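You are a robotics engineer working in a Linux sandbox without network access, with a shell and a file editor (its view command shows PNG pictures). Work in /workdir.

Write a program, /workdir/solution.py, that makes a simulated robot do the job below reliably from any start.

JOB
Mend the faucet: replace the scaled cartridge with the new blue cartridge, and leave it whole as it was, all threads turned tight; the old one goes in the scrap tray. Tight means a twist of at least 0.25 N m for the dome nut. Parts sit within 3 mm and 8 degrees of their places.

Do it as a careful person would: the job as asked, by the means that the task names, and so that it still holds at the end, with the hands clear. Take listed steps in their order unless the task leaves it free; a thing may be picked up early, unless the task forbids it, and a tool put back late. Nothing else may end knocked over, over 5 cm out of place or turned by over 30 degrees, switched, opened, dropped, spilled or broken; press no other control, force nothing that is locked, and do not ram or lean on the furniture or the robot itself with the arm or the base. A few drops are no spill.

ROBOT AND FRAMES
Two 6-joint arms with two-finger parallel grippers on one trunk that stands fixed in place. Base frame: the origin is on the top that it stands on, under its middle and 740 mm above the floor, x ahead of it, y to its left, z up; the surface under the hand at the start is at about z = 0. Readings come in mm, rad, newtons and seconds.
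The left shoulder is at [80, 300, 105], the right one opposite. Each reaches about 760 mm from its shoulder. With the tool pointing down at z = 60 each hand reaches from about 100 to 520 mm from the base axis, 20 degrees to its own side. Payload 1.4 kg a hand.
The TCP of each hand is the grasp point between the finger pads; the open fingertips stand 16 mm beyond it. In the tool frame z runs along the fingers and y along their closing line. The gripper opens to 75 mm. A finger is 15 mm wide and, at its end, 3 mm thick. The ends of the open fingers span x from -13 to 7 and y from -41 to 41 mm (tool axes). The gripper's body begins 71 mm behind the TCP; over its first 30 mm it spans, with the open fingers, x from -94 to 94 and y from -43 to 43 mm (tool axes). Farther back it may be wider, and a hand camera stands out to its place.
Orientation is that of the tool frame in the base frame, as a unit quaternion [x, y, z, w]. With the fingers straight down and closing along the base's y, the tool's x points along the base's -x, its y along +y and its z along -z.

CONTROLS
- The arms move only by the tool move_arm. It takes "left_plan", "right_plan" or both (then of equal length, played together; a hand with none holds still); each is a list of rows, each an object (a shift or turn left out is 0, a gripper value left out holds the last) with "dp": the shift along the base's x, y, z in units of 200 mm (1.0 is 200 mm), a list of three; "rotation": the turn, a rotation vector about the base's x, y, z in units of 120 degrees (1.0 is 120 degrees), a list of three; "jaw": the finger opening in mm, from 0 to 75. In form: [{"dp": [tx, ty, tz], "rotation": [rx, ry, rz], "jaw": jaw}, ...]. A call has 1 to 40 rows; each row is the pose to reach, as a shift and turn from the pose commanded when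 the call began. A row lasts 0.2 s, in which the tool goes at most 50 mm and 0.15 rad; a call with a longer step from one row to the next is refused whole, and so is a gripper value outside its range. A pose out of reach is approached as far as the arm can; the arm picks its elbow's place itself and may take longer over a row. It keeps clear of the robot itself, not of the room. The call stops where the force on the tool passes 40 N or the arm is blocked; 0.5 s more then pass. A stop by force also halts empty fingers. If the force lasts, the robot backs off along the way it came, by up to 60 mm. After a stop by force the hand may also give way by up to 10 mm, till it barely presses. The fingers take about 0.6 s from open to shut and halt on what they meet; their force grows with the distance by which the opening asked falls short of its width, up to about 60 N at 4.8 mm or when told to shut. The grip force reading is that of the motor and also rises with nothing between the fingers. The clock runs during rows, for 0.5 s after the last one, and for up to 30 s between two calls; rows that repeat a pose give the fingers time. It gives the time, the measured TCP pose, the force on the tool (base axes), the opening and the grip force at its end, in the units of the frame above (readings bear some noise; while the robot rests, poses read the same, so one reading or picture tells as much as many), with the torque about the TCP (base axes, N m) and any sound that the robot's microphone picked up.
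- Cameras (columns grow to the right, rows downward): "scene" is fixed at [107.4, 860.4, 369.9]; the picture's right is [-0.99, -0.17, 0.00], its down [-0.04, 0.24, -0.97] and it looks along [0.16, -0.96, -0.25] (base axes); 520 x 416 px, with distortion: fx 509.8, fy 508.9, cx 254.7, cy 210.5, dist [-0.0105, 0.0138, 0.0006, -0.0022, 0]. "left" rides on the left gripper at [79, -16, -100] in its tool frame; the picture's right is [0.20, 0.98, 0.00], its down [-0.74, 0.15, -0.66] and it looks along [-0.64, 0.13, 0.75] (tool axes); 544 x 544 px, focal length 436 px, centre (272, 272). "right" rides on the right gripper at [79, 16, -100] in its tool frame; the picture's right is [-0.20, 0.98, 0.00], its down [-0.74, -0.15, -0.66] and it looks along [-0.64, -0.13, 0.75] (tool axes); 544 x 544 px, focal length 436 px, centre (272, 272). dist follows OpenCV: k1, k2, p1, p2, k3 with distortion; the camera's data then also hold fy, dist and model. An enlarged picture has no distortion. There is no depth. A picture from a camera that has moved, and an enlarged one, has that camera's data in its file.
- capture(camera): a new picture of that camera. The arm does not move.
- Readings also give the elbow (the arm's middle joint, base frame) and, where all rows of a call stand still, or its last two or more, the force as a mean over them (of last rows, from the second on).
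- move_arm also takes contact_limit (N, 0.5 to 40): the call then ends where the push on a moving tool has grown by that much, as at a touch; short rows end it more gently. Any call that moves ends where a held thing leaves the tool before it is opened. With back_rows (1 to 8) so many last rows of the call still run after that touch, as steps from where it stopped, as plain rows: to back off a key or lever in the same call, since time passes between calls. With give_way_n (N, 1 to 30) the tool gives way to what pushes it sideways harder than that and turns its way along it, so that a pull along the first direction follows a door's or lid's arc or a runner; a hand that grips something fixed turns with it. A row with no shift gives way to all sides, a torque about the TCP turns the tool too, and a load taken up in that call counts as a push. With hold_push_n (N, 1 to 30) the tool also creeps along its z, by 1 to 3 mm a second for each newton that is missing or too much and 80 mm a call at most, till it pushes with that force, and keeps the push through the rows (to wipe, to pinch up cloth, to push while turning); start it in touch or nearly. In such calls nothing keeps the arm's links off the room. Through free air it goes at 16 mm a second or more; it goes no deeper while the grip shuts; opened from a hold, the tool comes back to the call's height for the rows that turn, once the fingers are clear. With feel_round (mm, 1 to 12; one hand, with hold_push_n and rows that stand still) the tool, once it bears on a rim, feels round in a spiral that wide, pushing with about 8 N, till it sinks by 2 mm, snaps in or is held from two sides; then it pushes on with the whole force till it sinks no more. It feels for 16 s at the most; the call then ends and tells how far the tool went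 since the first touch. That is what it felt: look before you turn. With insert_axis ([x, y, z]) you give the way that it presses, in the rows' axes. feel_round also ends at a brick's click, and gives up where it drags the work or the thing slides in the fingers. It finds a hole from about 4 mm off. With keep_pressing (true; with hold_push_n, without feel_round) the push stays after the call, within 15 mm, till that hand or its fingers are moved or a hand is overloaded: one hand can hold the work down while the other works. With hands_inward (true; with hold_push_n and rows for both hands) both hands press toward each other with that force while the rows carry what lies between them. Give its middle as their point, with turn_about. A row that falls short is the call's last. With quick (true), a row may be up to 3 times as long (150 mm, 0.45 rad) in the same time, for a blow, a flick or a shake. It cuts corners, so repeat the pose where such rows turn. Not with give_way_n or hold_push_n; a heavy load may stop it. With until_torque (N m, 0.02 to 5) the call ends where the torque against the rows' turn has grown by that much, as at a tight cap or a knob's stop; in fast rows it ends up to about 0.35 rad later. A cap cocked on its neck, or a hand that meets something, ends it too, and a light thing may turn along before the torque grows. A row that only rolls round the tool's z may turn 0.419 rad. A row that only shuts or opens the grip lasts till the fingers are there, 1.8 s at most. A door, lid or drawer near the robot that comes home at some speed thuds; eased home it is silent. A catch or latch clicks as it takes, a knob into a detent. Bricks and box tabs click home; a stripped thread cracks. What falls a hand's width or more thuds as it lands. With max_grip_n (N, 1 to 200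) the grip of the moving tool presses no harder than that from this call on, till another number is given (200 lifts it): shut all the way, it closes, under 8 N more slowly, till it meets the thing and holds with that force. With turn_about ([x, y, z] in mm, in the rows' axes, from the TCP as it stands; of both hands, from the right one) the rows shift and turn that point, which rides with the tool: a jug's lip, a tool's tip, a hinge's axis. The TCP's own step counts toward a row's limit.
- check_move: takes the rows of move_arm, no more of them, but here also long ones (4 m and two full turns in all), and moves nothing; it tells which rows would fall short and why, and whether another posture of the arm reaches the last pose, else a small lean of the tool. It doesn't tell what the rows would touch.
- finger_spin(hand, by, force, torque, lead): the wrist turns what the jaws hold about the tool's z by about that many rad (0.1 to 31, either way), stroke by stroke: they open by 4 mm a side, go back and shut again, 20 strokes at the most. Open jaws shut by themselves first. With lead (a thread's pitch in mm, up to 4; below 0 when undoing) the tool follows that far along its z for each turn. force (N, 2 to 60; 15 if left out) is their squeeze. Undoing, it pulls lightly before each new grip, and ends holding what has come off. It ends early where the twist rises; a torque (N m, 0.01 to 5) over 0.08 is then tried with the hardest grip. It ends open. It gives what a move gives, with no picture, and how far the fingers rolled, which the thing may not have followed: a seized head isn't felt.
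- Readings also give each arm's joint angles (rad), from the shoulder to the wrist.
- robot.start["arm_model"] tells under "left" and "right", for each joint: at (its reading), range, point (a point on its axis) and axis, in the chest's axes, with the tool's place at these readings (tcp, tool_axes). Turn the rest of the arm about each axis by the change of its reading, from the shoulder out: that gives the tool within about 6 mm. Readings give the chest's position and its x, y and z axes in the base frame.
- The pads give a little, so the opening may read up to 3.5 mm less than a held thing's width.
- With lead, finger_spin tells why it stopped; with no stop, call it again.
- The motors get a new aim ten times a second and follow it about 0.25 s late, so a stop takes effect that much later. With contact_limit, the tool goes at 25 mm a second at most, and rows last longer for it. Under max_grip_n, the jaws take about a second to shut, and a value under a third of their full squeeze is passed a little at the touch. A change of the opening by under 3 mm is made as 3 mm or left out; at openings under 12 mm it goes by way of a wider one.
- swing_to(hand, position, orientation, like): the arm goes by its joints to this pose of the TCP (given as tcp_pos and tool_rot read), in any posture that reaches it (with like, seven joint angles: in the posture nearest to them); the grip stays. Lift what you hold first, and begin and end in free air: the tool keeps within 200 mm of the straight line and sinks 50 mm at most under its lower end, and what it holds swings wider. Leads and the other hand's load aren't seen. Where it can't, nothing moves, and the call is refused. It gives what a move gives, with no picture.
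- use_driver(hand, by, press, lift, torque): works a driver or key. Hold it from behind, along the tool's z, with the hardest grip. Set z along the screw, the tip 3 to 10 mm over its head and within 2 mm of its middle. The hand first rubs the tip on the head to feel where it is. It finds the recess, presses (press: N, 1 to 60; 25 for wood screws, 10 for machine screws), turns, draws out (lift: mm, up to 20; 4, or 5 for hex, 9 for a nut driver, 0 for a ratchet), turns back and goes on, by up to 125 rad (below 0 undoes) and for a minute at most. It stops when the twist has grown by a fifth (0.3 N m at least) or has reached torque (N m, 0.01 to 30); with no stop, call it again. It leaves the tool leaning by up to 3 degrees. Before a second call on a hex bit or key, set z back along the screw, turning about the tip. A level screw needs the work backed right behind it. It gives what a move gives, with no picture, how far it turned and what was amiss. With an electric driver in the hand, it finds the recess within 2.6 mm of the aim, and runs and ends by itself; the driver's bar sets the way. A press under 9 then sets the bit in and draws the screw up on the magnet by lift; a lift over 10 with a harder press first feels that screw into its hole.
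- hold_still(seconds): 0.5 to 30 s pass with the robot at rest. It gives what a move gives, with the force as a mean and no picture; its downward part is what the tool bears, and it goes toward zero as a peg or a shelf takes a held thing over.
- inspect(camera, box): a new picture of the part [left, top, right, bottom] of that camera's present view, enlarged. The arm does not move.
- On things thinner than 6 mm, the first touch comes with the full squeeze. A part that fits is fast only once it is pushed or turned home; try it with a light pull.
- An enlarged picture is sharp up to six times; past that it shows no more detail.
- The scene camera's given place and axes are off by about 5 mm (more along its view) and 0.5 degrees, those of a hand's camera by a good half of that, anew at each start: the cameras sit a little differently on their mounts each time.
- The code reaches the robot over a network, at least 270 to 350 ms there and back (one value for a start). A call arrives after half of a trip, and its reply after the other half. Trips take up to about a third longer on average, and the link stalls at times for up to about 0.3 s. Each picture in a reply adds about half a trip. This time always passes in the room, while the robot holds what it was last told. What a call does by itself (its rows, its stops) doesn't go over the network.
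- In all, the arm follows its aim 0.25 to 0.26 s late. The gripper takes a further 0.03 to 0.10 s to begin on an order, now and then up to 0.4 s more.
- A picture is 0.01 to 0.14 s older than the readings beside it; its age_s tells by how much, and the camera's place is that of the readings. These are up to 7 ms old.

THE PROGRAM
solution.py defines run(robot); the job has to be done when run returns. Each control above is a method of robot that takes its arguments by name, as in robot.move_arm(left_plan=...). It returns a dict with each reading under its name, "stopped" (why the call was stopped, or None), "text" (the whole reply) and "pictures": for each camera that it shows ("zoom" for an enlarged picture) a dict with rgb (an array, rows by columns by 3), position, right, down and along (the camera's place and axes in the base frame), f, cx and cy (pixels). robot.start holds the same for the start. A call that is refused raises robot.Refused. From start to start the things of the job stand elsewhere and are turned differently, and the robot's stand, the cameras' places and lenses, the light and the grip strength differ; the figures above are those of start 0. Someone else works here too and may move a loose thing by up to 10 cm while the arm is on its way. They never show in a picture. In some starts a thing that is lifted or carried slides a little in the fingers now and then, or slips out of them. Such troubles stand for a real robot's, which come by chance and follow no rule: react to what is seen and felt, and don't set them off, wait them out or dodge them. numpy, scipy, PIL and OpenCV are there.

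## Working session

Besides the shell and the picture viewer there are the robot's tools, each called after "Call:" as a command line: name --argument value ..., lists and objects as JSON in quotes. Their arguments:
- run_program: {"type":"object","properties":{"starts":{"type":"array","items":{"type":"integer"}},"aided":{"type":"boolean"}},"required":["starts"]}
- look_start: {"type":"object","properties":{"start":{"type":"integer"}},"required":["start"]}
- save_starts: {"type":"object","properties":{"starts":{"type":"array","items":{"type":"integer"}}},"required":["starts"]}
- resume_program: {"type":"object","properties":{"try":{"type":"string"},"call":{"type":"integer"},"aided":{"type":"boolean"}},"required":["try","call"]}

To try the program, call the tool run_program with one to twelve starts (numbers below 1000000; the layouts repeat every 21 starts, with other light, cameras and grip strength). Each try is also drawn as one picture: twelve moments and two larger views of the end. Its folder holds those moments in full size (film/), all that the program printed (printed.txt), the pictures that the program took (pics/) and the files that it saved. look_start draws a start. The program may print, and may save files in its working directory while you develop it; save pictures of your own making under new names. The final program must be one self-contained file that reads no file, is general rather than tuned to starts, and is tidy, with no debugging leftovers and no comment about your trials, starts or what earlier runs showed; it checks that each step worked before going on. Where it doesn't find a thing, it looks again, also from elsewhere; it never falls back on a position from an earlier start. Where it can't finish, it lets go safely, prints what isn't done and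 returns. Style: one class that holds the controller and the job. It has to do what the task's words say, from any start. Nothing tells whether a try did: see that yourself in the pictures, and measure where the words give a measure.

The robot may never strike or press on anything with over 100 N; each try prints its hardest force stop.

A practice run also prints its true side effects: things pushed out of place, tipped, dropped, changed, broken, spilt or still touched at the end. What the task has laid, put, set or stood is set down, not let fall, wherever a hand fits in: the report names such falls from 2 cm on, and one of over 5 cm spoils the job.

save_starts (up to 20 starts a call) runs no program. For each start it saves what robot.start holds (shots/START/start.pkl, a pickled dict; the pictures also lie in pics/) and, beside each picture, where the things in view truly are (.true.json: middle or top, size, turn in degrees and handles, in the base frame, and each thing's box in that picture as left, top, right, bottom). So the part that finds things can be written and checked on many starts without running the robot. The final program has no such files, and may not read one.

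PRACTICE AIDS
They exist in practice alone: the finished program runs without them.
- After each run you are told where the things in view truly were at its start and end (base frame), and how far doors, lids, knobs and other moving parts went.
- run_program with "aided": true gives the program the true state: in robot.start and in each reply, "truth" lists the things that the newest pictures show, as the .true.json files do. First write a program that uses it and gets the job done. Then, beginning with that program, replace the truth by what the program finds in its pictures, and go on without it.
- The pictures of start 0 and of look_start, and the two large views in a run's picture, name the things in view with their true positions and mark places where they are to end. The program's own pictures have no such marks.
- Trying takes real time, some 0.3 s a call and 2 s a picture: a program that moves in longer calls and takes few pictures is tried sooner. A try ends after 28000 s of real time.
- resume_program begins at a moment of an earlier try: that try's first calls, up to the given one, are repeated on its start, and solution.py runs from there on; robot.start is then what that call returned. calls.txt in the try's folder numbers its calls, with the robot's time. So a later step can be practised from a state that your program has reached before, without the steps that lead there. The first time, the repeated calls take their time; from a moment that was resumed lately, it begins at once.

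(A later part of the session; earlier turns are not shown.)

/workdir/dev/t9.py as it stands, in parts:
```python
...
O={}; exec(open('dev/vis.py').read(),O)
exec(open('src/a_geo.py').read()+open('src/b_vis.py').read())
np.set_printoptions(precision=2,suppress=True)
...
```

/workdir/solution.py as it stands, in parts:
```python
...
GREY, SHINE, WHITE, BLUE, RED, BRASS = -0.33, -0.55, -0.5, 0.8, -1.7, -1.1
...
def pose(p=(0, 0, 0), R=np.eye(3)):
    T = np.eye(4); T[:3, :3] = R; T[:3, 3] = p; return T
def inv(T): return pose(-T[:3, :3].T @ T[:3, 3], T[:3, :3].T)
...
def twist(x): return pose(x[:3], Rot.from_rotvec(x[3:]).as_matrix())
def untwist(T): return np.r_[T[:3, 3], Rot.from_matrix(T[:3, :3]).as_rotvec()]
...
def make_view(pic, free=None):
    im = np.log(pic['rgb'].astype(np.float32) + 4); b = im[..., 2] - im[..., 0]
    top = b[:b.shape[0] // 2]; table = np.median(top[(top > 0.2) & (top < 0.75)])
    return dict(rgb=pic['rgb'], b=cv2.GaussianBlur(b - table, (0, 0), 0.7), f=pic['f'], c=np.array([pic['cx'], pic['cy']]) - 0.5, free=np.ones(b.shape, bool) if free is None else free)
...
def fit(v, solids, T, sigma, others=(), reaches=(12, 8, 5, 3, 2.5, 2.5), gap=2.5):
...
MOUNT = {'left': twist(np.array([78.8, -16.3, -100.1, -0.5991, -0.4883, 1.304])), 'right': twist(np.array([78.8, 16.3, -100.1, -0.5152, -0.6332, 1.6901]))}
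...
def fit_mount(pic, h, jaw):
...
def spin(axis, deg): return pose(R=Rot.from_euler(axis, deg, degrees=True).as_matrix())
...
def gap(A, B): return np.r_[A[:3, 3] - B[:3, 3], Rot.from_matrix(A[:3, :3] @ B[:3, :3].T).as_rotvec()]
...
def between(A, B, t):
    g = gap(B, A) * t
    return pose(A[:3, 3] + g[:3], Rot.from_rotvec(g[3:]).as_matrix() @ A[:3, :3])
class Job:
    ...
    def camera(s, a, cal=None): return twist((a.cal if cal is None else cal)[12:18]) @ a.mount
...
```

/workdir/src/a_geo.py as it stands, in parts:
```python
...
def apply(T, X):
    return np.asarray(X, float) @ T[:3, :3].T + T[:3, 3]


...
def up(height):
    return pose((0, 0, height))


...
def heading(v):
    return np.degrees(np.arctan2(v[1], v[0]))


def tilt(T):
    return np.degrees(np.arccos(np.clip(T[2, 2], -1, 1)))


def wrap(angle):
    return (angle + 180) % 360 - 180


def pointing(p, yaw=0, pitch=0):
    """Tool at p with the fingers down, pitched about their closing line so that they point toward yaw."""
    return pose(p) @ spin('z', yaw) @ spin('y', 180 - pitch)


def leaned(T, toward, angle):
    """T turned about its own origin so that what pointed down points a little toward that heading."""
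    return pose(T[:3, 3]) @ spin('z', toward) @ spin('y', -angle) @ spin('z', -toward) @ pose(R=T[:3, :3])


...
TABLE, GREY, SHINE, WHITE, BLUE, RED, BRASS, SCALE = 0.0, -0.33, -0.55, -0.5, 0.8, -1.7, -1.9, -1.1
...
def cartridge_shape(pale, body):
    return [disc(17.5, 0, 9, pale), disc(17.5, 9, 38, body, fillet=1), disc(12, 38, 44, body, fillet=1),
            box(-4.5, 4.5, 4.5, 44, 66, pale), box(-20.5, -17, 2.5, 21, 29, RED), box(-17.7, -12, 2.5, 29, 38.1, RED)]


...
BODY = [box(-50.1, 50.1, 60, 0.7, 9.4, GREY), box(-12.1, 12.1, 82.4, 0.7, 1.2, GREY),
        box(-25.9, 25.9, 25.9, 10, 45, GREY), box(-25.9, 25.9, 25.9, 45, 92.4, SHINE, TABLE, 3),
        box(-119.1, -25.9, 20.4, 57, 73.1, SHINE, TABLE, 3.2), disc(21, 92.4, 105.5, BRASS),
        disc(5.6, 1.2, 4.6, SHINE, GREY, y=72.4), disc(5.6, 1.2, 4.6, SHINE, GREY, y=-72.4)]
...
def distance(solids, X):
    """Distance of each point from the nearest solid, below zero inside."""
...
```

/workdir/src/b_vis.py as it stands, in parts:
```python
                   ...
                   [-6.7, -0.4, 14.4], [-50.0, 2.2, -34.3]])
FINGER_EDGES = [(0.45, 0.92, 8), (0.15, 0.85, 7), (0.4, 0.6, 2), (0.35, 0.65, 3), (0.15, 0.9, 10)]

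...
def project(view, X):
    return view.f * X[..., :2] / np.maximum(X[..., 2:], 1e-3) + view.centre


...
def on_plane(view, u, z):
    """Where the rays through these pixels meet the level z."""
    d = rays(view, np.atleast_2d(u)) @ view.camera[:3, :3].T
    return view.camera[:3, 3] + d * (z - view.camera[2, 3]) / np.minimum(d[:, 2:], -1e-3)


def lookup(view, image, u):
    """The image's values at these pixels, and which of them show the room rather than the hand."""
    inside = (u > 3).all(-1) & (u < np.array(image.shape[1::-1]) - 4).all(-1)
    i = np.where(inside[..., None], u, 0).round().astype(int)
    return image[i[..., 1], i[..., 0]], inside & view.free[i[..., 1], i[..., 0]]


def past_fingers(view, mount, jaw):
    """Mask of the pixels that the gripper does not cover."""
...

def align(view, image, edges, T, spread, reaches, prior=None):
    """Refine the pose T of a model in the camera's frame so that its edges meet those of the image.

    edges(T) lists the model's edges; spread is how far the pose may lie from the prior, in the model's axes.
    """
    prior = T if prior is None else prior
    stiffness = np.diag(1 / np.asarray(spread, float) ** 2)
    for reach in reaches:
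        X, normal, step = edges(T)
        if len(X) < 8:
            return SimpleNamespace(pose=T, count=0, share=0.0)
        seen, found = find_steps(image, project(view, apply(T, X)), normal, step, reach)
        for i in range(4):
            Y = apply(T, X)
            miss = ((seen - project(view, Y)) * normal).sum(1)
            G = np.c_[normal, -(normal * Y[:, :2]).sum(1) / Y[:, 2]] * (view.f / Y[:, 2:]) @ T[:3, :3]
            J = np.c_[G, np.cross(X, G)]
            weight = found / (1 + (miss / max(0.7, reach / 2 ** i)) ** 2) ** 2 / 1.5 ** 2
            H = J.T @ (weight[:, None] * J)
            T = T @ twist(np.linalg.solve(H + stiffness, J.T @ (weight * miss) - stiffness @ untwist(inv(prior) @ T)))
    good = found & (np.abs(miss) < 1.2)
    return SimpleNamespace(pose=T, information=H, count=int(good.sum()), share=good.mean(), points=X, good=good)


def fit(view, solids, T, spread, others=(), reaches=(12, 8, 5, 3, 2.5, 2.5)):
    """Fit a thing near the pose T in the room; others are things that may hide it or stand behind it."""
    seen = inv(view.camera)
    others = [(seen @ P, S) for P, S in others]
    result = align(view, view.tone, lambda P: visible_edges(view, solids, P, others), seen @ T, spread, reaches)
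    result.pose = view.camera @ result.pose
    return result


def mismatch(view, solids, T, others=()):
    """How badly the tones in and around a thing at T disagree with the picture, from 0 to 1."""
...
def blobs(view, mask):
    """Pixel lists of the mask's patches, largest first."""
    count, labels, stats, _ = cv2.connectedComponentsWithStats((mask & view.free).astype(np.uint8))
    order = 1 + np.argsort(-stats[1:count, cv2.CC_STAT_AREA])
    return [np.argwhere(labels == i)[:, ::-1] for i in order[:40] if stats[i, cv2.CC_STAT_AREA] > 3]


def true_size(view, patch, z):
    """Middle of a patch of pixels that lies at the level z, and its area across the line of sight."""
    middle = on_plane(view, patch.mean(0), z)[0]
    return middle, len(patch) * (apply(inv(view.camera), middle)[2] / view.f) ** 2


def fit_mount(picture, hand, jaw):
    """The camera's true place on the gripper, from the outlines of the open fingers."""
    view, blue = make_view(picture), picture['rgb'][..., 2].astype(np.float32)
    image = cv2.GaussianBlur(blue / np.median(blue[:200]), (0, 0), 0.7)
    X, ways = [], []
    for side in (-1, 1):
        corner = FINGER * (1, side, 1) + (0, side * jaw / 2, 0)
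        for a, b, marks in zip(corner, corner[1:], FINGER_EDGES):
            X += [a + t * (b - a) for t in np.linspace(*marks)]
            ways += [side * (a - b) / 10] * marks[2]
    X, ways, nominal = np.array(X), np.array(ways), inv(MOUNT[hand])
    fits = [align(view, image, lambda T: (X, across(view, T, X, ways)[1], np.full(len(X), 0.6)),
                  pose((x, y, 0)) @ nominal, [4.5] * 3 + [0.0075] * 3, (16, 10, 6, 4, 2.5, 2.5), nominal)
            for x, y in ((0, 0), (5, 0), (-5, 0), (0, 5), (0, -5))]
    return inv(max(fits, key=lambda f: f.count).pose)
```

```bash
cd /workdir; cat > src/c_core.py <<'E'

# ---------------------------------------------------------------- the robot

JOINTS = [0, 1, 3, 4, 5, 6]
DRAG = np.array([7, 13, 16, 14, 15, 15]) / 1000        # rad that friction keeps a joint behind its aim
GIVE = np.array([12, 12, 12, 30, 50, 50]) / 1e6        # rad that a joint yields to 1 N mm
# Expected size of what a calibration finds: joint offsets, the base's and the camera's pose, backlash.
DOUBT = np.r_[0.03, 0.04, 0.04, 0.08, 0.04, 0.04, 15, 15, 8, 0.012, 0.012, 0.01, [0.7] * 3, [0.004] * 3, [0.002] * 6]
# Balls (x, y, z, radius) that cover one shut finger, and the rest of the hand.
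FINGER_BALLS = np.array([[0, 2, 11, 5], [-3, 4, -2, 8], [-20, 3, -5, 5], [-35, 3, -20, 5], [-50, 3, -36, 6],
                         [0, 10, -25, 10], [0, 15, -50, 14], [-40, 10, -55, 20]], float)
HAND_BALLS = np.array([[x, y, -85, 24] for x in (-70, -40, -5) for y in (-55, 0, 55)]
                      + [[35, 0, -110, 14], [79, 0, -105, 26], [-44, 0, -130, 42], [-44, 0, -175, 45]], float)
CELL = 10
GRID = np.stack(np.meshgrid(np.arange(-200, 800, CELL), np.arange(-700, 700, CELL), [0], indexing='ij'), -1)[:, :, 0]


class FaucetRepair:
    """The arms' controller and the job."""

    def __init__(self, robot):
        self.robot, self.reply = robot, robot.start
        self.arms = [self.make_arm(hand) for hand in ('left', 'right')]
        self.arm, self.helper = self.arms
        self.faucet = None
        self.views = []
        self.clear = np.zeros(GRID.shape[:2], bool)
        self.heap = np.zeros(GRID.shape[:2])
        self.make_parts()

    # ------------------------------------------------------------ kinematics

    def make_arm(self, hand):
        start = self.robot.start
        model, chest = start['arm_model'][hand], np.array(start['chest position'])
        axes = np.array(model['axis'])[JOINTS]
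        zero = np.array(model['at'])[JOINTS]
        return SimpleNamespace(
            hand=hand, side=1 if hand == 'left' else -1, zero=zero, aim=zero.copy(),
            limits=np.array(model['range'])[JOINTS] + (0.04, -0.04),
            points=np.array(model['point'])[JOINTS] + chest, axes=axes / np.linalg.norm(axes, axis=1)[:, None],
            home=pose(model['tcp'] + chest, Rotation.from_matrix(np.array(model['tool_axes']).T).as_matrix()),
            mount=fit_mount(start['pictures'][hand], hand, start[hand + '_grip_width']),
            errors=np.zeros(len(DOUBT)), sights=[], sag=np.zeros(6), way=np.zeros(6), load=None)

    def read(self, arm, name):
        return np.array(self.reply[f'{arm.hand}_{name}'])

    def joints(self, arm):
        return self.read(arm, 'joint angles')[JOINTS]

    def chain(self, arm, q):
        """The tool's pose as the robot reckons it, its Jacobian, and the joints' places."""
        R, shift, points, axes = np.eye(3), np.zeros(3), np.empty((6, 3)), np.empty((6, 3))
        for i in range(6):
            points[i], axes[i] = R @ arm.points[i] + shift, R @ arm.axes[i]
            R = R @ cv2.Rodrigues(arm.axes[i] * (q[i] - arm.zero[i]))[0]
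            shift = points[i] - R @ arm.points[i]
        T = pose(shift, R) @ arm.home
        return T, np.vstack([np.cross(axes, T[:3, 3] - points).T, axes.T]), points

    def stand(self, arm, errors):
        return pose(arm.points[0]) @ twist(errors[6:12]) @ pose(-arm.points[0])

    def true_pose(self, arm, q, way=0, errors=None):
        errors = arm.errors if errors is None else errors
        return self.stand(arm, errors) @ self.chain(arm, q + errors[:6] + errors[18:] * way)[0]

    def tool(self, arm):
        return self.true_pose(arm, self.joints(arm), arm.way)

    def eye(self, arm, errors=None):
        """The camera's pose in the tool's frame."""
        return twist((arm.errors if errors is None else errors)[12:18]) @ arm.mount

    def bearing(self, arm, T):
        return heading(T[:3, 3] - arm.points[0])

    def solve(self, arm, T, q):
        scale = np.array([1, 1, 1, 200, 200, 200])
        for _ in range(25):
            now, J, _ = self.chain(arm, q)
            miss, J = gap(T, now) * scale, J * scale[:, None]
            if np.abs(miss).max() < 0.02:
                return q
            step = np.linalg.solve(J.T @ J + 4 * np.eye(6), J.T @ miss)
            q = q + step / max(1, 2 * np.abs(step).max())
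        return None

    def reach(self, arm, T, margin=0.03):
        """Joint readings at which the tool truly is at T, or None where it cannot get."""
        bearing = self.bearing(arm, T @ pose((-44, 0, -186)))
        roll = wrap(heading(leaned(T, heading(T[:3, 2]), tilt(T) - 180)[:3, 1]) - 90 - bearing)
        if abs(roll) > 135:
            return None
        q = np.array([np.radians(bearing) * arm.axes[0, 2], 0.2, 1.5, 1.2, 1.57, np.radians(roll) * arm.axes[5, 2]])
        q = self.solve(arm, inv(self.stand(arm, arm.errors)) @ T, q)
        if q is None:
            return None
        q = q - arm.errors[:6]
        return q if min((q - arm.limits[:, 0]).min(), (arm.limits[:, 1] - q).min()) >= margin else None

    def reach_leaning(self, arm, T, most=45, margin=0.03):
        """As reach, with the tool leaned outward as far as the wrist's limit demands."""
        for angle in np.arange(0, most + 1, 3):
            q = self.reach(arm, leaned(T, self.bearing(arm, T), angle), margin)
            if q is not None:
                return q
        return None

    # ------------------------------------------------------------ keeping clear

    def scene(self, *without):
        """Poses and shapes of the things that are known and not in a hand."""
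        loads = [arm.load for arm in self.arms]
        things = [(p.pose, p.shape) for p in self.parts
                  if p.pose is not None and not any(p is x for x in (*without, *loads))]
        return things if self.faucet is None else [(self.faucet, BODY)] + things

    def clearance(self, arm, q, jaw=None, without=(), floor=True):
        """How near the arm and its load come to the table and what stands on it."""
        T, _, points = self.chain(arm, q + arm.errors[:6])
        finger = FINGER_BALLS + (0, (self.read(arm, 'grip_width') if jaw is None else jaw) / 2, 0, 0)
        balls = [finger, finger * (1, -1, 1, 1), HAND_BALLS]
        if arm.load is not None:
            balls.append(np.c_[apply(arm.load.held, arm.load.balls[:, :3]), arm.load.balls[:, 3]])
        balls = np.vstack(balls)
        links = np.vstack([np.linspace(points[2], points[3], 5), points[4]])
        X = apply(self.stand(arm, arm.errors), np.vstack([apply(T, balls[:, :3]), links]))
        room = np.min([distance(S, apply(inv(P), X)) for P, S in self.scene(*without) + POLE], axis=0)
        heap = map_coordinates(self.heap, (X[:, :2] - GRID[0, 0, :2]).T / CELL, order=1)
        room = np.minimum(room, np.where(heap > 0, 0.6 * (X[:, 2] - heap), X[:, 2] + (0 if floor else 50)))
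        return (room - np.r_[balls[:, 3], [42] * len(links)]).min()

    def aloft(self, arm, q, height, pull_in=0):
        T = self.true_pose(arm, q)
        inward = spin('z', self.bearing(arm, T))[:3, 0] * pull_in
        return self.reach_leaning(arm, pose(-inward) @ up(max(0, height - T[2, 3])) @ T, margin=0)

    def route(self, arm, goal):
        """Joint waypoints to the goal that keep clear, as low and direct as may be."""
        start = self.joints(arm)
        wanted, best = min(25, self.clearance(arm, start) - 1, self.clearance(arm, goal) - 1), None
        for height, pull_in in ((0, 0), (130, 0), (190, 0), (225, 0), (260, 0), (260, 80), (310, 0)):
            via = [self.aloft(arm, q, height, pull_in) if height else None for q in (start, goal)]
            stops = [q for q in via if q is not None] + [goal]
            room = min(self.clearance(arm, q) for a, b in zip([start] + stops, stops)
                       for q in np.linspace(a, b, int(np.abs(b - a).max() / 0.07) + 2))
            if best is None or room > best[0] + 1:
                best = room, stops
            if room >= wanted:
                break
        if best[0] < min(wanted, 3) - 3:
            raise RuntimeError('there is no free way for the arm')
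        return best[1]

    # ------------------------------------------------------------ moving

    def call(self, control, **arguments):
        reply = getattr(self.robot, control)(**arguments)
        if 'left_tcp_pos' in reply:
            self.reply = reply
        return reply

    def send(self, arm, aims, jaw=None, **options):
        """Play joint aims as rows short enough for the robot; tells why it stopped, if it did."""
        before, fine, last = self.joints(arm), [], arm.aim
        for aim in np.clip(aims, *arm.limits.T):
            step = self.chain(arm, (last + aim) / 2)[1] @ (aim - last)
            count = int(max(np.linalg.norm(step[:3]) / 36, np.linalg.norm(step[3:]) / 0.125)) + 1
            fine += list(np.linspace(last, aim, count + 1)[1:])
            last = aim
        self.heard = ''
        for i in range(0, len(fine), 40):
            origin = self.chain(arm, arm.aim)[0]
            steps = [gap(self.chain(arm, q)[0], origin) for q in fine[i:i + 40]]
            rows = [dict(dp=list(g[:3] / 200), rotation=list(np.degrees(g[3:]) / 120)) for g in steps]
            if jaw is not None:
                rows[0]['jaw'] = float(jaw)
            reply = self.call('move_arm', **{arm.hand + '_plan': rows}, **options)
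            self.heard += ' '.join(line for line in reply['text'].splitlines() if line.startswith('heard'))
            arm.aim = self.joints(arm) if reply['stopped'] else fine[i:i + 40][-1]
            if reply['stopped']:
                break
        moved = self.joints(arm) - before
        arm.way = np.where(np.abs(moved) > 0.004, np.sign(moved), arm.way)
        return reply['stopped']

    def lead(self, arm, q, way, push=0):
        """The aim at which joints that come this way rest at q while the tool pushes down with so many N."""
        weight = 0 if arm.load is None else arm.load.weight
        return q + arm.sag + DRAG * way + GIVE * self.chain(arm, q)[1][2] * (weight - push)

    def steer(self, arm, path, free=True, **options):
        """Follow a list of joint readings, allowing for friction; in free air, learn how the arm sags."""
        steps = np.diff([self.joints(arm), *path], axis=0)
        ways = np.clip(steps * len(path) / 0.01, -1, 1)
        aims = [self.lead(arm, q, way) for q, way in zip(path, ways)]
        stopped = self.send(arm, aims + aims[-1:], **options)
        if not stopped:
            arm.way = np.where(np.abs(ways[-1]) == 1, ways[-1], arm.way)
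            if free:
                arm.sag += 0.4 * np.clip(path[-1] - self.joints(arm), -0.015, 0.015) * (np.abs(ways[-1]) == 1)
        return stopped

    def follow(self, arm, poses, **options):
        path = [self.reach_leaning(arm, T, 30, -0.01) for T in poses]
        if any(q is None for q in path):
            raise RuntimeError('a pose is out of reach')
        return self.steer(arm, path, **options)

    def line(self, arm, T, step=10, **options):
        start = self.tool(arm)
        g = gap(T, start)
        count = int(max(np.linalg.norm(g[:3]) / step, np.linalg.norm(g[3:]) / 0.1)) + 1
        return self.follow(arm, [between(start, T, (i + 1) / count) for i in range(count)], **options)

    def travel(self, arm, goal, **options):
        for _ in range(2):
            stops = self.route(arm, goal)
            path = [q for a, b in zip([self.joints(arm)] + stops, stops)
                    for q in np.linspace(a, b, int(np.abs(b - a).max() / 0.1) + 2)[1:]]
            stopped = self.steer(arm, path, **options)
            if not stopped or arm.load is not None and not self.holds(arm):
                return
        raise RuntimeError(f'the arm was stopped on its way: {stopped}')

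    def grip(self, arm, jaw):
        self.send(arm, [arm.aim] * 2, jaw=jaw)

    def wake(self, arm):
        """Raise an arm from where it starts; after this its commanded pose is known."""
        q = self.reach(arm, pointing(arm.points[0] * (1, 1, 0) + (240, 0, 240), 0, 27))
        T = self.chain(arm, q)[0]
        self.call('swing_to', hand=arm.hand, position=T[:3, 3].tolist(),
                  orientation=Rotation.from_matrix(T[:3, :3]).as_quat().tolist())
        arm.aim = q

    def park(self, arm, bearing=65):
        shoulder = pose(arm.points[0] * (1, 1, 0)) @ spin('z', bearing * arm.side)
        self.travel(arm, self.reach_leaning(arm, shoulder @ pointing((240, 0, 240), 0, 24)))

    # ------------------------------------------------------------ looking and calibrating

    def look(self, arm):
        picture = self.call('capture', camera=arm.hand)['pictures'][arm.hand]
        axes = Rotation.from_matrix(np.array([picture[k] for k in ('right', 'down', 'along')]).T).as_matrix()
        view = make_view(picture)
        view.free = past_fingers(view, arm.mount, self.read(arm, 'grip_width'))
        view.arm, view.way = arm, arm.way.copy()
        view.q = self.solve(arm, pose(picture['position'], axes) @ inv(MOUNT[arm.hand]), self.joints(arm))
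        return self.update(view)

    def update(self, view):
        view.camera = self.true_pose(view.arm, view.q, view.way) @ self.eye(view.arm)
        return view

    def viewpoints(self, arm, target, span):
        """Postures that show the target from so far away, the handiest first."""
        ray = self.eye(arm) @ pose(np.array([0, -0.3, 1]) * span / 1.044)
        now, options = self.joints(arm), []
        for lean in (0, 12, 24, 36):
            for yaw in range(-180, 180, 20):
                T = upright = pointing(target, yaw)
                for _ in range(3):
                    T = leaned(upright, self.bearing(arm, T @ pose((-44, 0, -186))), lean) @ pose(-ray[:3, 3])
                if 40 < T[2, 3] < 165 + 5 * lean and np.linalg.norm(T[:2, 3] - arm.points[0, :2]) > 130:
                    q = self.reach(arm, T)
                    if q is not None and self.clearance(arm, q) > 25:
                        options.append((lean / 12 + abs(q[5] - now[5]) / 2 + abs(q[0] - now[0]), len(options), q))
        return [q for *_, q in sorted(options)]

    def look_at(self, arm, target, span, choice=0):
        options = self.viewpoints(arm, target, span)
        if not options:
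            return None
        self.travel(arm, options[choice * len(options) // 3])
        return self.look(arm)

    def faucet_shape(self):
        """The faucet's body with the parts that sit on it, in the faucet's frame."""
        seated = [p for p in (self.lever, self.nut, self.old, self.new) if p.seated]
        return BODY + [s._replace(centre=s.centre + (0, 0, p.seat)) for p in seated for s in p.shape]

    def sight(self, view, doubt=3):
        """Measure the camera's pose against the faucet and calibrate the arm by it."""
        arm = view.arm
        others = [] if arm.load is None else [(view.camera @ inv(self.eye(arm)) @ arm.load.held, arm.load.shape)]
        found = fit(view, self.faucet_shape(), self.faucet, [doubt] * 3 + [doubt / 150] * 3, others,
                    (12, 8, 5, 3, 2.5, 2.5) if doubt > 2 else (6, 4, 3, 2.5, 2.5))
        if found.count > 60 and found.share > 0.4:
            self.add_sight(view, found)
        return found

    def add_sight(self, view, found):
        spread = np.linalg.inv(found.information + 1e-6 * np.eye(6))
        view.arm.sights.append((view.q, view.way, inv(view.camera) @ found.pose, spread))
        self.calibrate(view.arm, view.q)
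        self.update(view)

    def calibrate(self, arm, near):
        """Fit the arm's errors to its sights, those from postures like this one counting most."""
        weights = []
        for q, _, _, spread in arm.sights:
            floor = np.array([0.3] * 3 + [0.002] * 3) * (1 + 2 * min(np.abs(q - near).max(), 1))
            weights.append(np.linalg.cholesky(np.linalg.inv(spread + np.diag(floor ** 2))).T)

        def misses(x):
            errors = x * DOUBT
            eye = self.eye(arm, errors)
            return np.concatenate([x] + [W @ untwist(inv(self.true_pose(arm, q, way, errors) @ eye @ T) @ self.faucet)
                                         for (q, way, T, _), W in zip(arm.sights, weights)])
        arm.errors = least_squares(misses, arm.errors / DOUBT, max_nfev=5).x * DOUBT

E
cat > src/d_job.py <<'E'
    # ------------------------------------------------------------ the things

    def make_parts(self):
        def part(name, shape, seat=None, seated=False, weight=0, balls=()):
            return SimpleNamespace(name=name, shape=shape, seat=seat, seated=seated, weight=weight,
                                   balls=np.array(balls, float), pose=None, held=None)
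        pins = [(0, 0, 17, 21), (0, 0, 30, 19)]
        self.lever = part('lever', LEVER, 125, True, 2.0, [(x, y, 10, 12) for x in (-12, 12) for y in (-12, 12)]
                          + [(x, y, 22, 8) for x in (-35, -58, -82) for y in (-9, 9)])
        self.nut = part('dome nut', NUT, 95, True, 1.2, [(x, y, 12, 14) for x in (-9, 9) for y in (-9, 9)])
        self.old = part('old cartridge', cartridge_shape(SCALE, SCALE), 78, True, 0.8, pins)
        self.new = part('new cartridge', cartridge_shape(WHITE, BLUE), 78, False, 0.8, pins)
        self.tray = part('scrap tray', TRAY)
        self.parts = [self.lever, self.nut, self.old, self.new, self.tray]

E
cat > src/z_dbg.py <<'E'

import pickle, time, traceback
np.set_printoptions(precision=1, suppress=True, linewidth=170)
def show(A, B): return gap(A, B) * [1, 1, 1, 57.3, 57.3, 57.3]
NAMES = {'lever': 'lever handle', 'dome nut': 'dome nut', 'old cartridge': 'scaled cartridge', 'new cartridge': 'blue cartridge', 'scrap tray': 'scrap tray'}
class Dbg(FaucetRepair):
    def __init__(self, robot):
        self.log = []; self.steers = []; self.n = 0; self.truth = {t['name']: t for t in robot.start.get('truth') or []}; self.tag = ''
        super().__init__(robot)
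    def call(self, control, **k):
        r = super().call(control, **k); self.n += 1
        for t in r.get('truth') or []: self.truth[t['name']] = t
        extra = [l[:110] for l in r['text'].split('\n') if not l.startswith(('t:', 'left_', 'right_', 'chest', 'stops so far'))]
        if extra and control == 'move_arm': print('   !', self.n, extra)
        return r
    def steer(self, arm, path, free=True, **k):
        q0 = self.joints(arm); r = super().steer(arm, path, free, **k)
        if free and not r: self.steers.append((arm.hand, q0, np.array(path), self.joints(arm), arm.aim.copy(), arm.load and arm.load.name))
        return r
    def look(self, arm):
        v = super().look(arm)
        self.log.append(dict(n=self.n, rgb=v.rgb, f=v.f, centre=v.centre, q=v.q, way=v.way, hand=arm.hand, camera=v.camera, jaw=float(self.read(arm, 'grip_width')), truth=dict(self.truth), faucet=self.faucet, eye=self.eye(arm), tag=self.tag,
                             load=arm.load and (arm.load.name, arm.load.held), parts={p.name: (p.pose, p.seated) for p in self.parts}))
        return v
    def dump(self):
        for v in self.log: v['rgb'] = cv2.imencode('.png', v['rgb'])[1]
        pickle.dump(dict(views=self.log, steers=self.steers, arms={a.hand: {k: x for k, x in vars(a).items() if k != 'load'} for a in self.arms}, faucet=self.faucet), open('log.pkl', 'wb'))
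E
cat > dev/e9.py <<'E'
def run(robot):
    j = Dbg(robot)
    try:
        for a in j.arms: j.wake(a)
        j.look_at(j.arm, (270, 40, 80), 420)
        x, y, _ = j.truth['dome nut']['centre'] if 'dome nut' in j.truth else np.array(j.truth['lever handle']['centre']) + (33, 0, 0)
        j.faucet = F = pose((x, y, 0))
        for p in (j.lever, j.nut, j.old): p.pose = F @ up(p.seat)
        if y < 0: j.arm, j.helper = j.helper, j.arm
        a = j.arm; j.park(j.helper); az = j.bearing(a, F)
        for k, (d, pitch, roll) in enumerate([((-40, 0, 250), 25, 95), ((-20, 0, 240), 23, -95), ((-30, 0, 215), 18, -40), ((-30, 0, 215), 18, 50)]):
            j.travel(a, j.reach_leaning(a, F @ spin('z', az) @ pointing(d, 0, pitch) @ spin('z', roll))); v = j.look(a)
            if k == 0:
                best = None
                for dx in range(-30, 31, 10):
                    for dy in range(-30, 31, 10):
                        m = mismatch(v, j.faucet_shape(), pose((dx, dy, 0)) @ F)
                        if best is None or m < best[0]: best = m, pose((dx, dy, 0)) @ F
                f = fit(v, j.faucet_shape(), best[1], [15] * 3 + [.1] * 3); j.add_sight(v, f)
            else: f = j.sight(v, 8)
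            print(f.count, round(f.share, 2), show(f.pose, F))
        for t in [(400, 250), (200, 200), (30, 130), (150, 0), (230, -200), (380, -150), (250, -400)]:
            t0 = time.time(); v = j.look_at(a, (t[0], t[1], 0), 400); print(t, None if v is None else (v.q, v.camera[:3, 3]), round(time.time() - t0, 1))
    finally:
        j.dump()
E
cat src/[a-d]_*.py src/z_dbg.py dev/e9.py > solution.py
```

```text
(no output)
```

Call:
run_program --starts '[0,9]' --aided true

```text
start 0: the program ran to its end; ended at 50 s after 21 calls; force stops 0; side effects: none; picture: runs/017_start0/film.png
truly, at the start (base frame, mm): blue cartridge middle [234.0, 294.0, 33.0], turned -89.0 degrees; dome nut middle [315.0, 100.0, 108.0], turned -90.0 degrees; lever handle middle [282.0, 100.0, 138.0], turned -90.0 degrees; scrap tray middle [338.0, -122.0, 15.0], turned -71.0 degrees; leaflet middle [594.0, 56.0, 133.0], turned -101.0 degrees; pen pot middle [710.0, -450.0, 49.0], turned -90.0 degrees; tool box middle [700.0, 590.0, 62.0], turned -90.0 degrees
truly, at the end (base frame, mm): blue cartridge middle [234.0, 294.0, 33.0], turned -89.0 degrees; dome nut middle [315.0, 100.0, 108.0], turned -90.0 degrees; lever handle middle [282.0, 100.0, 138.0], turned -90.0 degrees; scrap tray middle [338.0, -122.0, 15.0], turned -71.0 degrees; leaflet middle [594.0, 56.0, 133.0], turned -101.0 degrees
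   ! 3 ["right joints allow a turn about the tool's z of: [2.269, -2.094]"]
   ! 4 ["left joints allow a turn about the tool's z of: [0.524, -3.84]"]
331 0.71 [  9.1 -27.6  15.6  -3.4  -3.1  -0.9]
   ! 6 ["left joints allow a turn about the tool's z of: [3.84, -0.524]"]
287 0.76 [ 1.4  3.9 -2.  -0.   0.2  0.6]
   ! 8 ["left joints allow a turn about the tool's z of: [2.793, -1.396]"]
235 0.82 [-0.9  0.3  0.5  0.2 -0.1 -0. ]
   ! 10 ["left joints allow a turn about the tool's z of: [1.222, -2.967]"]
233 0.68 [-0.3  0.   0.8  0.1  0.  -0.3]
   ! 12 ["left joints allow a turn about the tool's z of: [2.269, -2.618]"]
(400, 250) (array([ 0.2, -0.6,  1.9,  1.4,  1.6, -0.2]), array([102.8, 295.5, 264.7])) 2.2
(200, 200) None 0.0
(30, 130) None 0.0
   ! 14 ["left joints allow a turn about the tool's z of: [1.396, -1.745]"]
(150, 0) (array([ 1. , -0.6,  1.9,  1.5,  1.3, -0.8]), array([139.2, 299.9, 266.4])) 2.3
   ! 16 ["left joints allow a turn about the tool's z of: [1.047, -3.142]"]
(230, -200) (array([ 1.2,  0.1,  1.4,  1.2,  1.6, -0.9]), array([238.8,  85.5, 278.4])) 2.0
   ! 18 ["left joints allow a turn about the tool's z of: [1.222, -2.967]"]
(380, -150) (array([ 0.9,  0.2,  1.3,  1.2,  1.6, -0.8]), array([296.7, 126.4, 276.9])) 1.5
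   ! 20 ["left joints allow a turn about the tool's z of: [1.222, -2.967]"]
(250, -400) (array([ 1.3,  0.5,  1.1,  0.8,  1.6, -0.8]), array([252.5, -59.2, 216.5])) 1.8

start 9: the program ran to its end; ended at 41 s after 19 calls; force stops 0; side effects: none; picture: runs/017_start9/film.png
truly, at the start (base frame, mm): blue cartridge middle [-2.0, 88.0, 33.0], turned -154.0 degrees; dome nut middle [215.0, -50.0, 108.0], turned -90.0 degrees; lever handle middle [182.0, -50.0, 138.0], turned -90.0 degrees; scrap tray middle [217.0, -230.0, 15.0], turned -70.0 degrees; leaflet middle [466.0, -174.0, 133.0], turned -89.0 degrees; tool box lid middle [599.0, 440.0, 167.0], turned to -0.0 degrees (shut 0.0, open 105.0); tool box middle [600.0, 440.0, 62.0], turned -90.0 degrees
truly, at the end (base frame, mm): blue cartridge middle [-2.0, 88.0, 33.0], turned -154.0 degrees; dome nut middle [215.0, -50.0, 108.0], turned -90.0 degrees; lever handle middle [182.0, -50.0, 138.0], turned -90.0 degrees; scrap tray middle [217.0, -230.0, 15.0], turned -70.0 degrees; leaflet middle [466.0, -174.0, 133.0], turned -89.0 degrees
truly, parts that move: tool box lid turns from 0 (shut) to 105 (open) degrees: -0 at the start, -0 to -0 on the way, -0 at the end
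   ! 3 ["left joints allow a turn about the tool's z of: [2.094, -2.269]"]
   ! 4 ["right joints allow a turn about the tool's z of: [0.524, -3.84]"]
232 0.74 [-9.  20.6  8.5  3.1  1.3 -0.4]
   ! 6 ["right joints allow a turn about the tool's z of: [3.84, -0.524]"]
227 0.59 [ 2.1  2.2  0.  -0.  -0.5  0. ]
   ! 8 ["right joints allow a turn about the tool's z of: [2.793, -1.571]"]
256 0.73 [ 0.5 -0.1 -0.7  0.2  0.3 -0.5]
   ! 10 ["right joints allow a turn about the tool's z of: [1.222, -3.142]"]
225 0.65 [-0.5 -1.1  1.7  0.1 -0.2  0. ]
   ! 12 ["right joints allow a turn about the tool's z of: [1.222, -2.967]"]
(400, 250) (array([1.1, 0.2, 1.4, 0.9, 1.6, 0.8]), array([135.7,  59.5, 234.1])) 1.8
   ! 14 ["right joints allow a turn about the tool's z of: [1.396, -2.967]"]
(200, 200) (array([1.4, 0.1, 1.3, 1.3, 1.5, 0.7]), array([ 22.4, -10.3, 286.3])) 1.9
   ! 16 ["right joints allow a turn about the tool's z of: [2.793, -1.571]"]
(30, 130) (array([ 1.6, -0.3,  1.7,  1.3,  1.5, -0.5]), array([  96.2, -159.4,  267.9])) 2.0
(150, 0) None 0.0
(230, -200) None 0.0
   ! 18 ["right joints allow a turn about the tool's z of: [2.793, -2.094]"]
(380, -150) (array([ 0.4, -0.6,  1.9,  1.4,  1.5, -0.2]), array([ 114.5, -290.2,  265.1])) 2.3
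(250, -400) None 0.0
```

```bash
cd /workdir; python3 - <<'E'
s=open('src/b_vis.py').read()
s=s.replace('''def align(view, image, edges, T, spread, reaches, prior=None):''','''def align(view, image, edges, T, spread, reaches, prior=None, about=np.eye(4)):''')
s=s.replace('''    edges(T) lists the model's edges; spread is how far the pose may lie from the prior, in the model's axes.
''','''    edges(T) lists the model's edges; spread is how far the pose may lie from the prior, along and round
    the axes of the frame about, which is given in the model.
''')
s=s.replace('''    stiffness = np.diag(1 / np.asarray(spread, float) ** 2)
''','''    R, p = about[:3, :3].T, about[:3, 3]
    A = np.block([[R, R @ np.cross(np.eye(3), p).T], [0 * R, R]]) / np.asarray(spread, float)[:, None]
    stiffness = A.T @ A
''')
s=s.replace("others=(), reaches=(12, 8, 5, 3, 2.5, 2.5)):","others=(), reaches=(12, 8, 5, 3, 2.5, 2.5), about=np.eye(4)):")
s=s.replace('''seen @ T, spread, reaches)
''','''seen @ T, spread, reaches,
                   about=about)
''')
s=s.replace('''def fit_mount(''','''def guess_by_dots(view, z):
    """Possible poses of a level lever whose foot is at the level z, from its red and its blue dot."""
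    turns = np.arange(0, 360, 10)
    ring = 6.2 * np.c_[np.cos(np.radians(turns)), np.sin(np.radians(turns)), 0 * turns]
    for patch in blobs(view, view.tone < -1.0):
        red, area = true_size(view, patch, z + 26.5)
        tone = lookup(view, view.tone, project(view, apply(inv(view.camera), red + ring)))[0]
        if 3 < area < 45 and tone.max() > 0.1:
            for yaw in turns[np.convolve(np.r_[tone[-2:], tone, tone[:2]], np.ones(5), 'valid').argmax()] + SWAY:
                yield pose(red) @ spin('z', yaw + 90) @ pose((4.1, -3.1, -26.5))


def guess_by_ring(view, z):
    """Possible poses of the nut with its foot at the level z, from the bright ring of its top."""
    steps = np.arange(-360, 360, 2.0)
    X = on_plane(view, view.centre * (1, 0.6), z + 25) + np.stack(np.meshgrid(steps, steps, [0]), -1)[:, :, 0]
    tone, free = lookup(view, view.tone, project(view, apply(inv(view.camera), X)))
    metal = np.where(free, np.clip(tone / GREY, 0, 1), 0.3).astype(np.float32)
    r = np.hypot(*np.mgrid[-32:33:2, -32:33:2])
    bands = [(1, (r > 15) & (r < 21)), (-1, (r > 26) & (r < 32)), (-0.5, r < 10)]
    score = cv2.filter2D(metal, -1, sum(weight * band / band.sum() for weight, band in bands))
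    peaks = np.argwhere((score > 0.25) & (score == cv2.dilate(score, np.ones((15, 15)))))
    for i, k in sorted(peaks, key=lambda p: -score[tuple(p)])[:4]:
        yield pose(X[i, k] - (0, 0, 25))


def guess_by_patch(view, mask, z, areas, turns):
    """Possible poses of an upright thing whose coloured part has its middle at the level z."""
    for patch in blobs(view, mask)[:4]:
        middle, area = true_size(view, patch, z)
        if areas[0] < area < areas[1]:
            yield from (pose(middle * (1, 1, 0)) @ spin('z', yaw) for yaw in turns)


def fit_mount(''')
s=s.replace("FINGER_EDGES = ","SWAY = np.array([-16, -8, 0, 8, 16])\nFINGER_EDGES = ")
open('src/b_vis.py','w').write(s)
s=open('src/a_geo.py').read()
s=s.replace('''def pointing(''','''def levelled(T, z=0):
    """T stood upright at the level z."""
    return pose((T[0, 3], T[1, 3], z)) @ spin('z', heading(T[:3, 0]))


def pointing(''')
open('src/a_geo.py','w').write(s)
s=open('src/c_core.py').read()
i=s.index('    def viewpoints('); 
s=s[:i]+'''    def viewpoints(self, arm, target, span):
        """Postures that show the target from so far away, the handiest first."""
        ray = apply(self.eye(arm), np.array([0, -0.3, 1]) * span / 1.044)
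        now, options = self.joints(arm), []
        lowest = 40 if self.clear.any() else 190
        for lean in (0, 12, 24, 36):
            for yaw in range(-180, 180, 20):
                T = upright = pointing(target, yaw)
                for _ in range(3):
                    T = leaned(upright, self.bearing(arm, T @ pose((-44, 0, -186))), lean) @ pose(-ray)
                if lowest < T[2, 3] < 165 + 5 * lean and np.linalg.norm(T[:2, 3] - arm.points[0, :2]) > 130:
                    q = self.reach(arm, T)
                    if q is not None and self.clearance(arm, q) > 25:
                        options.append((lean / 12 + abs(q[5] - now[5]) / 2 + abs(q[0] - now[0]), len(options), q))
        return [q for *_, q in sorted(options)]

    def look_at(self, arm, target, span, choice=0):
        """A view of the target from about that far, or None; another choice gives it from another side."""
        for factor in (1, 0.8, 0.62, 0.48, 1.25):
            options = self.viewpoints(arm, target, span * factor)
            if options:
                self.travel(arm, options[choice * len(options) // 3])
                return self.look(arm)
        return None

    def faucet_shape(self):
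        """The faucet's body with the parts that sit on it, in the faucet's frame."""
        return BODY + [s._replace(centre=s.centre + (0, 0, p.seat)) for p in self.parts if p.seated for s in p.shape]

    def in_hand(self, view):
        load = view.arm.load
        return [] if load is None else [(view.camera @ inv(self.eye(view.arm)) @ load.held, load.shape)]

    def sight(self, view, doubt=3, guess=None):
        """Measure the camera's pose against the faucet, and calibrate the arm by it."""
        found = fit(view, self.faucet_shape(), self.faucet if guess is None else guess,
                    [doubt] * 3 + [doubt / 150] * 3, self.in_hand(view), REACHES if doubt > 3 else REACHES[2:])
        if found.count < 60 or found.share < 0.42:
            return False
        if self.faucet is None:
            self.faucet = levelled(found.pose)
        spread = np.linalg.inv(found.information + 1e-6 * np.eye(6))
        view.arm.sights.append((view.q, view.way, inv(view.camera) @ found.pose, spread))
        self.calibrate(view.arm, view.q)
        self.update(view)
        return True

    def calibrate(self, arm, near):
        """Fit the arm's errors to its sights, those from postures like this one counting most.

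        Until the table is mapped, the faucet's own place is fitted too.
        """
        weights, slack = [], np.array([40, 40, 0, 0, 0, 0.15]) * (not self.clear.any())
        for q, _, _, spread in arm.sights:
            floor = np.array([0.3] * 3 + [0.002] * 3) * (1 + 2 * min(np.abs(q - near).max(), 1))
            weights.append(np.linalg.cholesky(np.linalg.inv(spread + np.diag(floor ** 2))).T)

        def misses(x):
            errors, faucet = x[6:] * DOUBT, self.faucet @ twist(x[:6] * slack)
            eye = self.eye(arm, errors)
            return np.concatenate([x] + [W @ untwist(inv(self.true_pose(arm, q, way, errors) @ eye @ T) @ faucet)
                                         for (q, way, T, _), W in zip(arm.sights, weights)])
        x = least_squares(misses, np.r_[np.zeros(6), arm.errors / DOUBT], max_nfev=5).x
        arm.errors, self.faucet = x[6:] * DOUBT, self.faucet @ twist(x[:6] * slack)
        for part in self.parts:
            if part.seated:
                part.pose = self.faucet @ up(part.seat)

    def sight_afresh(self, view):
        """As sight, for an arm that is not yet calibrated: the faucet is searched for in the picture."""
        guesses = [T @ up(-self.lever.seat) for T in guess_by_dots(view, self.lever.seat) if self.lever.seated]
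        if self.faucet is not None:
            guesses += [pose((x, y, 0)) @ self.faucet for x in range(-36, 37, 12) for y in range(-36, 37, 12)]
        shape = self.faucet_shape()
        guesses.sort(key=lambda T: mismatch(view, shape, T))
        return any(self.sight(view, 15, T) for T in guesses[:3])

    def enlist(self, arm):
        """Clear the other arm away, and calibrate this one if that has not been done."""
        for other in self.arms:
            if other is not arm and other.side * self.bearing(other, self.tool(other)) < 50:
                self.park(other)
        for attempt, roll in enumerate((1.7, -1.7, -0.7, 0.8) * 2):
            if len(arm.sights) >= 5:
                return
            options = self.viewpoints(arm, apply(self.faucet, (-20, 0, 110)), 270 if attempt % 4 < 2 else 235)
            if options:
                self.travel(arm, min(options, key=lambda q: abs(q[5] - roll) + 0.1 * np.random.rand()))
                view = self.look(arm)
                if len(arm.sights) < 2 or not self.sight(view, 8):
                    self.sight_afresh(view)
        if len(arm.sights) < 4:
            raise RuntimeError(f'the {arm.hand} camera does not make out the faucet')

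'''
s=s.replace(" + 0.1 * np.random.rand()","")
s=s.replace("        self.views = []\n","        self.heard = ''\n        self.seen = np.zeros(GRID.shape[:2], bool)\n        self.paper = np.zeros(GRID.shape[:2], bool)\n")
open('src/c_core.py','w').write(s)
s=open('src/b_vis.py').read()
s=s.replace("reaches=(12, 8, 5, 3, 2.5, 2.5), about","reaches=REACHES, about").replace("SWAY = ","REACHES = (12, 8, 5, 3, 2.5, 2.5)\nSWAY = ")
open('src/b_vis.py','w').write(s)
E
cat >> src/d_job.py <<'E'
    def guesses(self, part, view):
        if part is self.lever:
            return guess_by_dots(view, 0)
        if part is self.nut:
            return guess_by_ring(view, 0)
        if part is self.tray:
            return guess_by_patch(view, view.tone < -1.2, 15, (2500, 25000), range(0, 180, 15))
        mask = view.tone > 0.35 if part is self.new else view.tone < -0.75
        return guess_by_patch(view, mask, 28, (500, 3000), range(0, 360, 15))

    def spot(self, part, view):
        """Find a thing that stands upright on the table in a view; tells whether it is there."""
        others = self.scene(part) + self.in_hand(view)
        guesses = sorted(self.guesses(part, view), key=lambda T: mismatch(view, part.shape, T, others))
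        for T in guesses[:3]:
            found = fit(view, part.shape, T, [12, 12, 2, 0.01, 0.01, 0.3], others)
            if found.count > 40 and found.share > 0.55 and mismatch(view, part.shape, found.pose, others) < 0.2:
                part.pose = levelled(found.pose)
                return True
        return False

    def chart(self, view):
        """Note where this view shows bare table, and where the leaflet, which leans back like a heap."""
        X = apply(inv(view.camera), GRID)
        tone, free = lookup(view, view.tone, project(view, X))
        free &= (X[..., 2] > 0) & (np.linalg.norm(X, axis=2) < 800)
        light = lookup(view, view.rgb[..., 0], project(view, X))[0]
        bare = free & (np.abs(tone) < 0.17)
        if bare.any():
            self.seen |= free
            self.clear |= bare
            self.paper |= free & (tone < -0.25) & (light > 1.6 * np.median(light[bare]))
        sheet = cv2.morphologyEx((self.paper & ~self.clear).astype(np.uint8), cv2.MORPH_CLOSE, np.ones((5, 5)))
        sheet = cv2.morphologyEx(sheet, cv2.MORPH_OPEN, np.ones((9, 9)))
        self.heap = np.minimum(1.4 * CELL * cv2.distanceTransform(sheet, cv2.DIST_L2, 5), 270)

    def sweep(self, arm, centre, radius, covered, each):
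        """Look over the table round a centre, nearest first, until each(view) is content."""
        away = np.linalg.norm(GRID[..., :2] - centre[:2], axis=2)
        open_ground = (away < radius) & (GRID[..., 0] > -60) & (self.heap == 0)
        for _ in range(9):
            todo = cv2.erode((open_ground & ~covered).astype(np.uint8), np.ones((4, 4))) > 0
            if not todo.any():
                break
            density = cv2.blur(todo.astype(np.float32), (19, 19))
            target = GRID[np.unravel_index(np.argmax(todo * (density - away / 600 + 2)), todo.shape)]
            covered |= np.linalg.norm(GRID - target, axis=2) < 50
            view = self.look_at(arm, target, 380)
            if view is not None:
                X = apply(inv(view.camera), GRID + (0, 0, 25))
                shown = lookup(view, view.tone, project(view, X))[1] & (np.linalg.norm(X, axis=2) < 600)
                covered |= cv2.erode(shown.astype(np.uint8), np.ones((5, 5))) > 0
                if each(view):
                    return True
        return False

    def survey(self):
        """Find the faucet, calibrate the nearer arm on it, and find the other things and the free table."""
        for arm in self.arms:
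            self.wake(arm)
        for arm, x, y in [(arm, x, y) for x, y in ((270, 30), (270, 200), (160, 0), (400, 0)) for arm in self.arms]:
            view = self.look_at(arm, (x, y * arm.side, 80), 400)
            if view is not None and self.sight_afresh(view):
                break
        else:
            raise RuntimeError('the faucet is not to be seen')
        if self.faucet[1, 3] < 0:
            self.arm, self.helper = self.helper, self.arm
        self.enlist(self.arm)
        if self.helper.sights:
            self.clear[0, 0] = True
            self.calibrate(self.helper, self.joints(self.helper))

        def note(view):
            self.chart(view)
            for part in (self.new, self.tray):
                if part.pose is None:
                    self.spot(part, view)
            return False
        self.sweep(self.arm, self.faucet[:3, 3], 300, self.seen.copy(), note)

E
cat >> src/z_dbg.py <<'E'
    def true(self, p):
        t = self.truth.get(NAMES[p.name])
        if t is None or 'centre' not in t: return None
        c = {'lever': (-33, 0, 13.5), 'dome nut': (0, 0, 13), 'scrap tray': (0, 0, 15)}.get(p.name, (-1.5, 0, 33))
        return pose(t['centre']) @ spin('z', t.get('yaw', 0) + (0 if p.name == 'scrap tray' else 90)) @ pose(-np.array(c)), t.get('tilt')
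    def error(self, p, T):
        t = self.true(p)
        if t is None or not hasattr(self, 'F0'): return None
        e = show(self.F0 @ inv(self.faucet) @ T, t[0]); return f'err {e[:3]} yaw {e[5]:.0f} tilt {tilt(T):.0f}/{t[1]}'
    def sight(self, view, doubt=3, guess=None):
        self.fits = []; r = super().sight(view, doubt, guess); f = FITS[-1]
        if not hasattr(self, 'F0') and 'dome nut' in self.truth: self.F0 = pose(self.truth['dome nut']['centre'][:2] + [0])
        if self.faucet is not None: print(f'  sight {self.n} {view.arm.hand[0]} {r} {f.count} {f.share:.2f}', show(f.pose @ up(100), self.faucet @ up(100)))
        return r
    def spot(self, p, view):
        k = len(FITS); r = super().spot(p, view)
        if len(FITS) > k: print(f'  spot {self.n} {p.name} {r}', [(f.count, round(float(f.share), 2), round(float(mismatch(view, p.shape, f.pose, self.scene(p) + self.in_hand(view))), 2)) for f in FITS[k:]], self.error(p, p.pose) if r else '')
        return r
FITS = []; _fit = fit
def fit(*a, **k):
    FITS.append(_fit(*a, **k)); return FITS[-1]
E
sed -i "s/l.startswith(('t:', 'left_', 'right_', 'chest', 'stops so far'))/l.startswith(('t:', 'left', 'right', 'chest', 'stops so far'))/" src/z_dbg.py
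cat > dev/e9.py <<'E'
def run(robot):
    j = Dbg(robot)
    try:
        j.survey(); print(j.faucet[:3, 3], heading(j.faucet[:3, 0]), j.n)
        im = np.dstack([j.clear * 200, j.seen * 100, j.heap * .9]).astype(np.uint8)
        for T, S in j.scene(): im[distance(S, apply(inv(T), (GRID + (0, 0, 22)).reshape(-1, 3))).reshape(im.shape[:2]) < 5] = 255
        cv2.imwrite('map.png', im[::-1, ::-1])
    finally:
        j.dump()
E
cat src/[a-d]_*.py src/z_dbg.py dev/e9.py > solution.py
```

```text
(no output)
```

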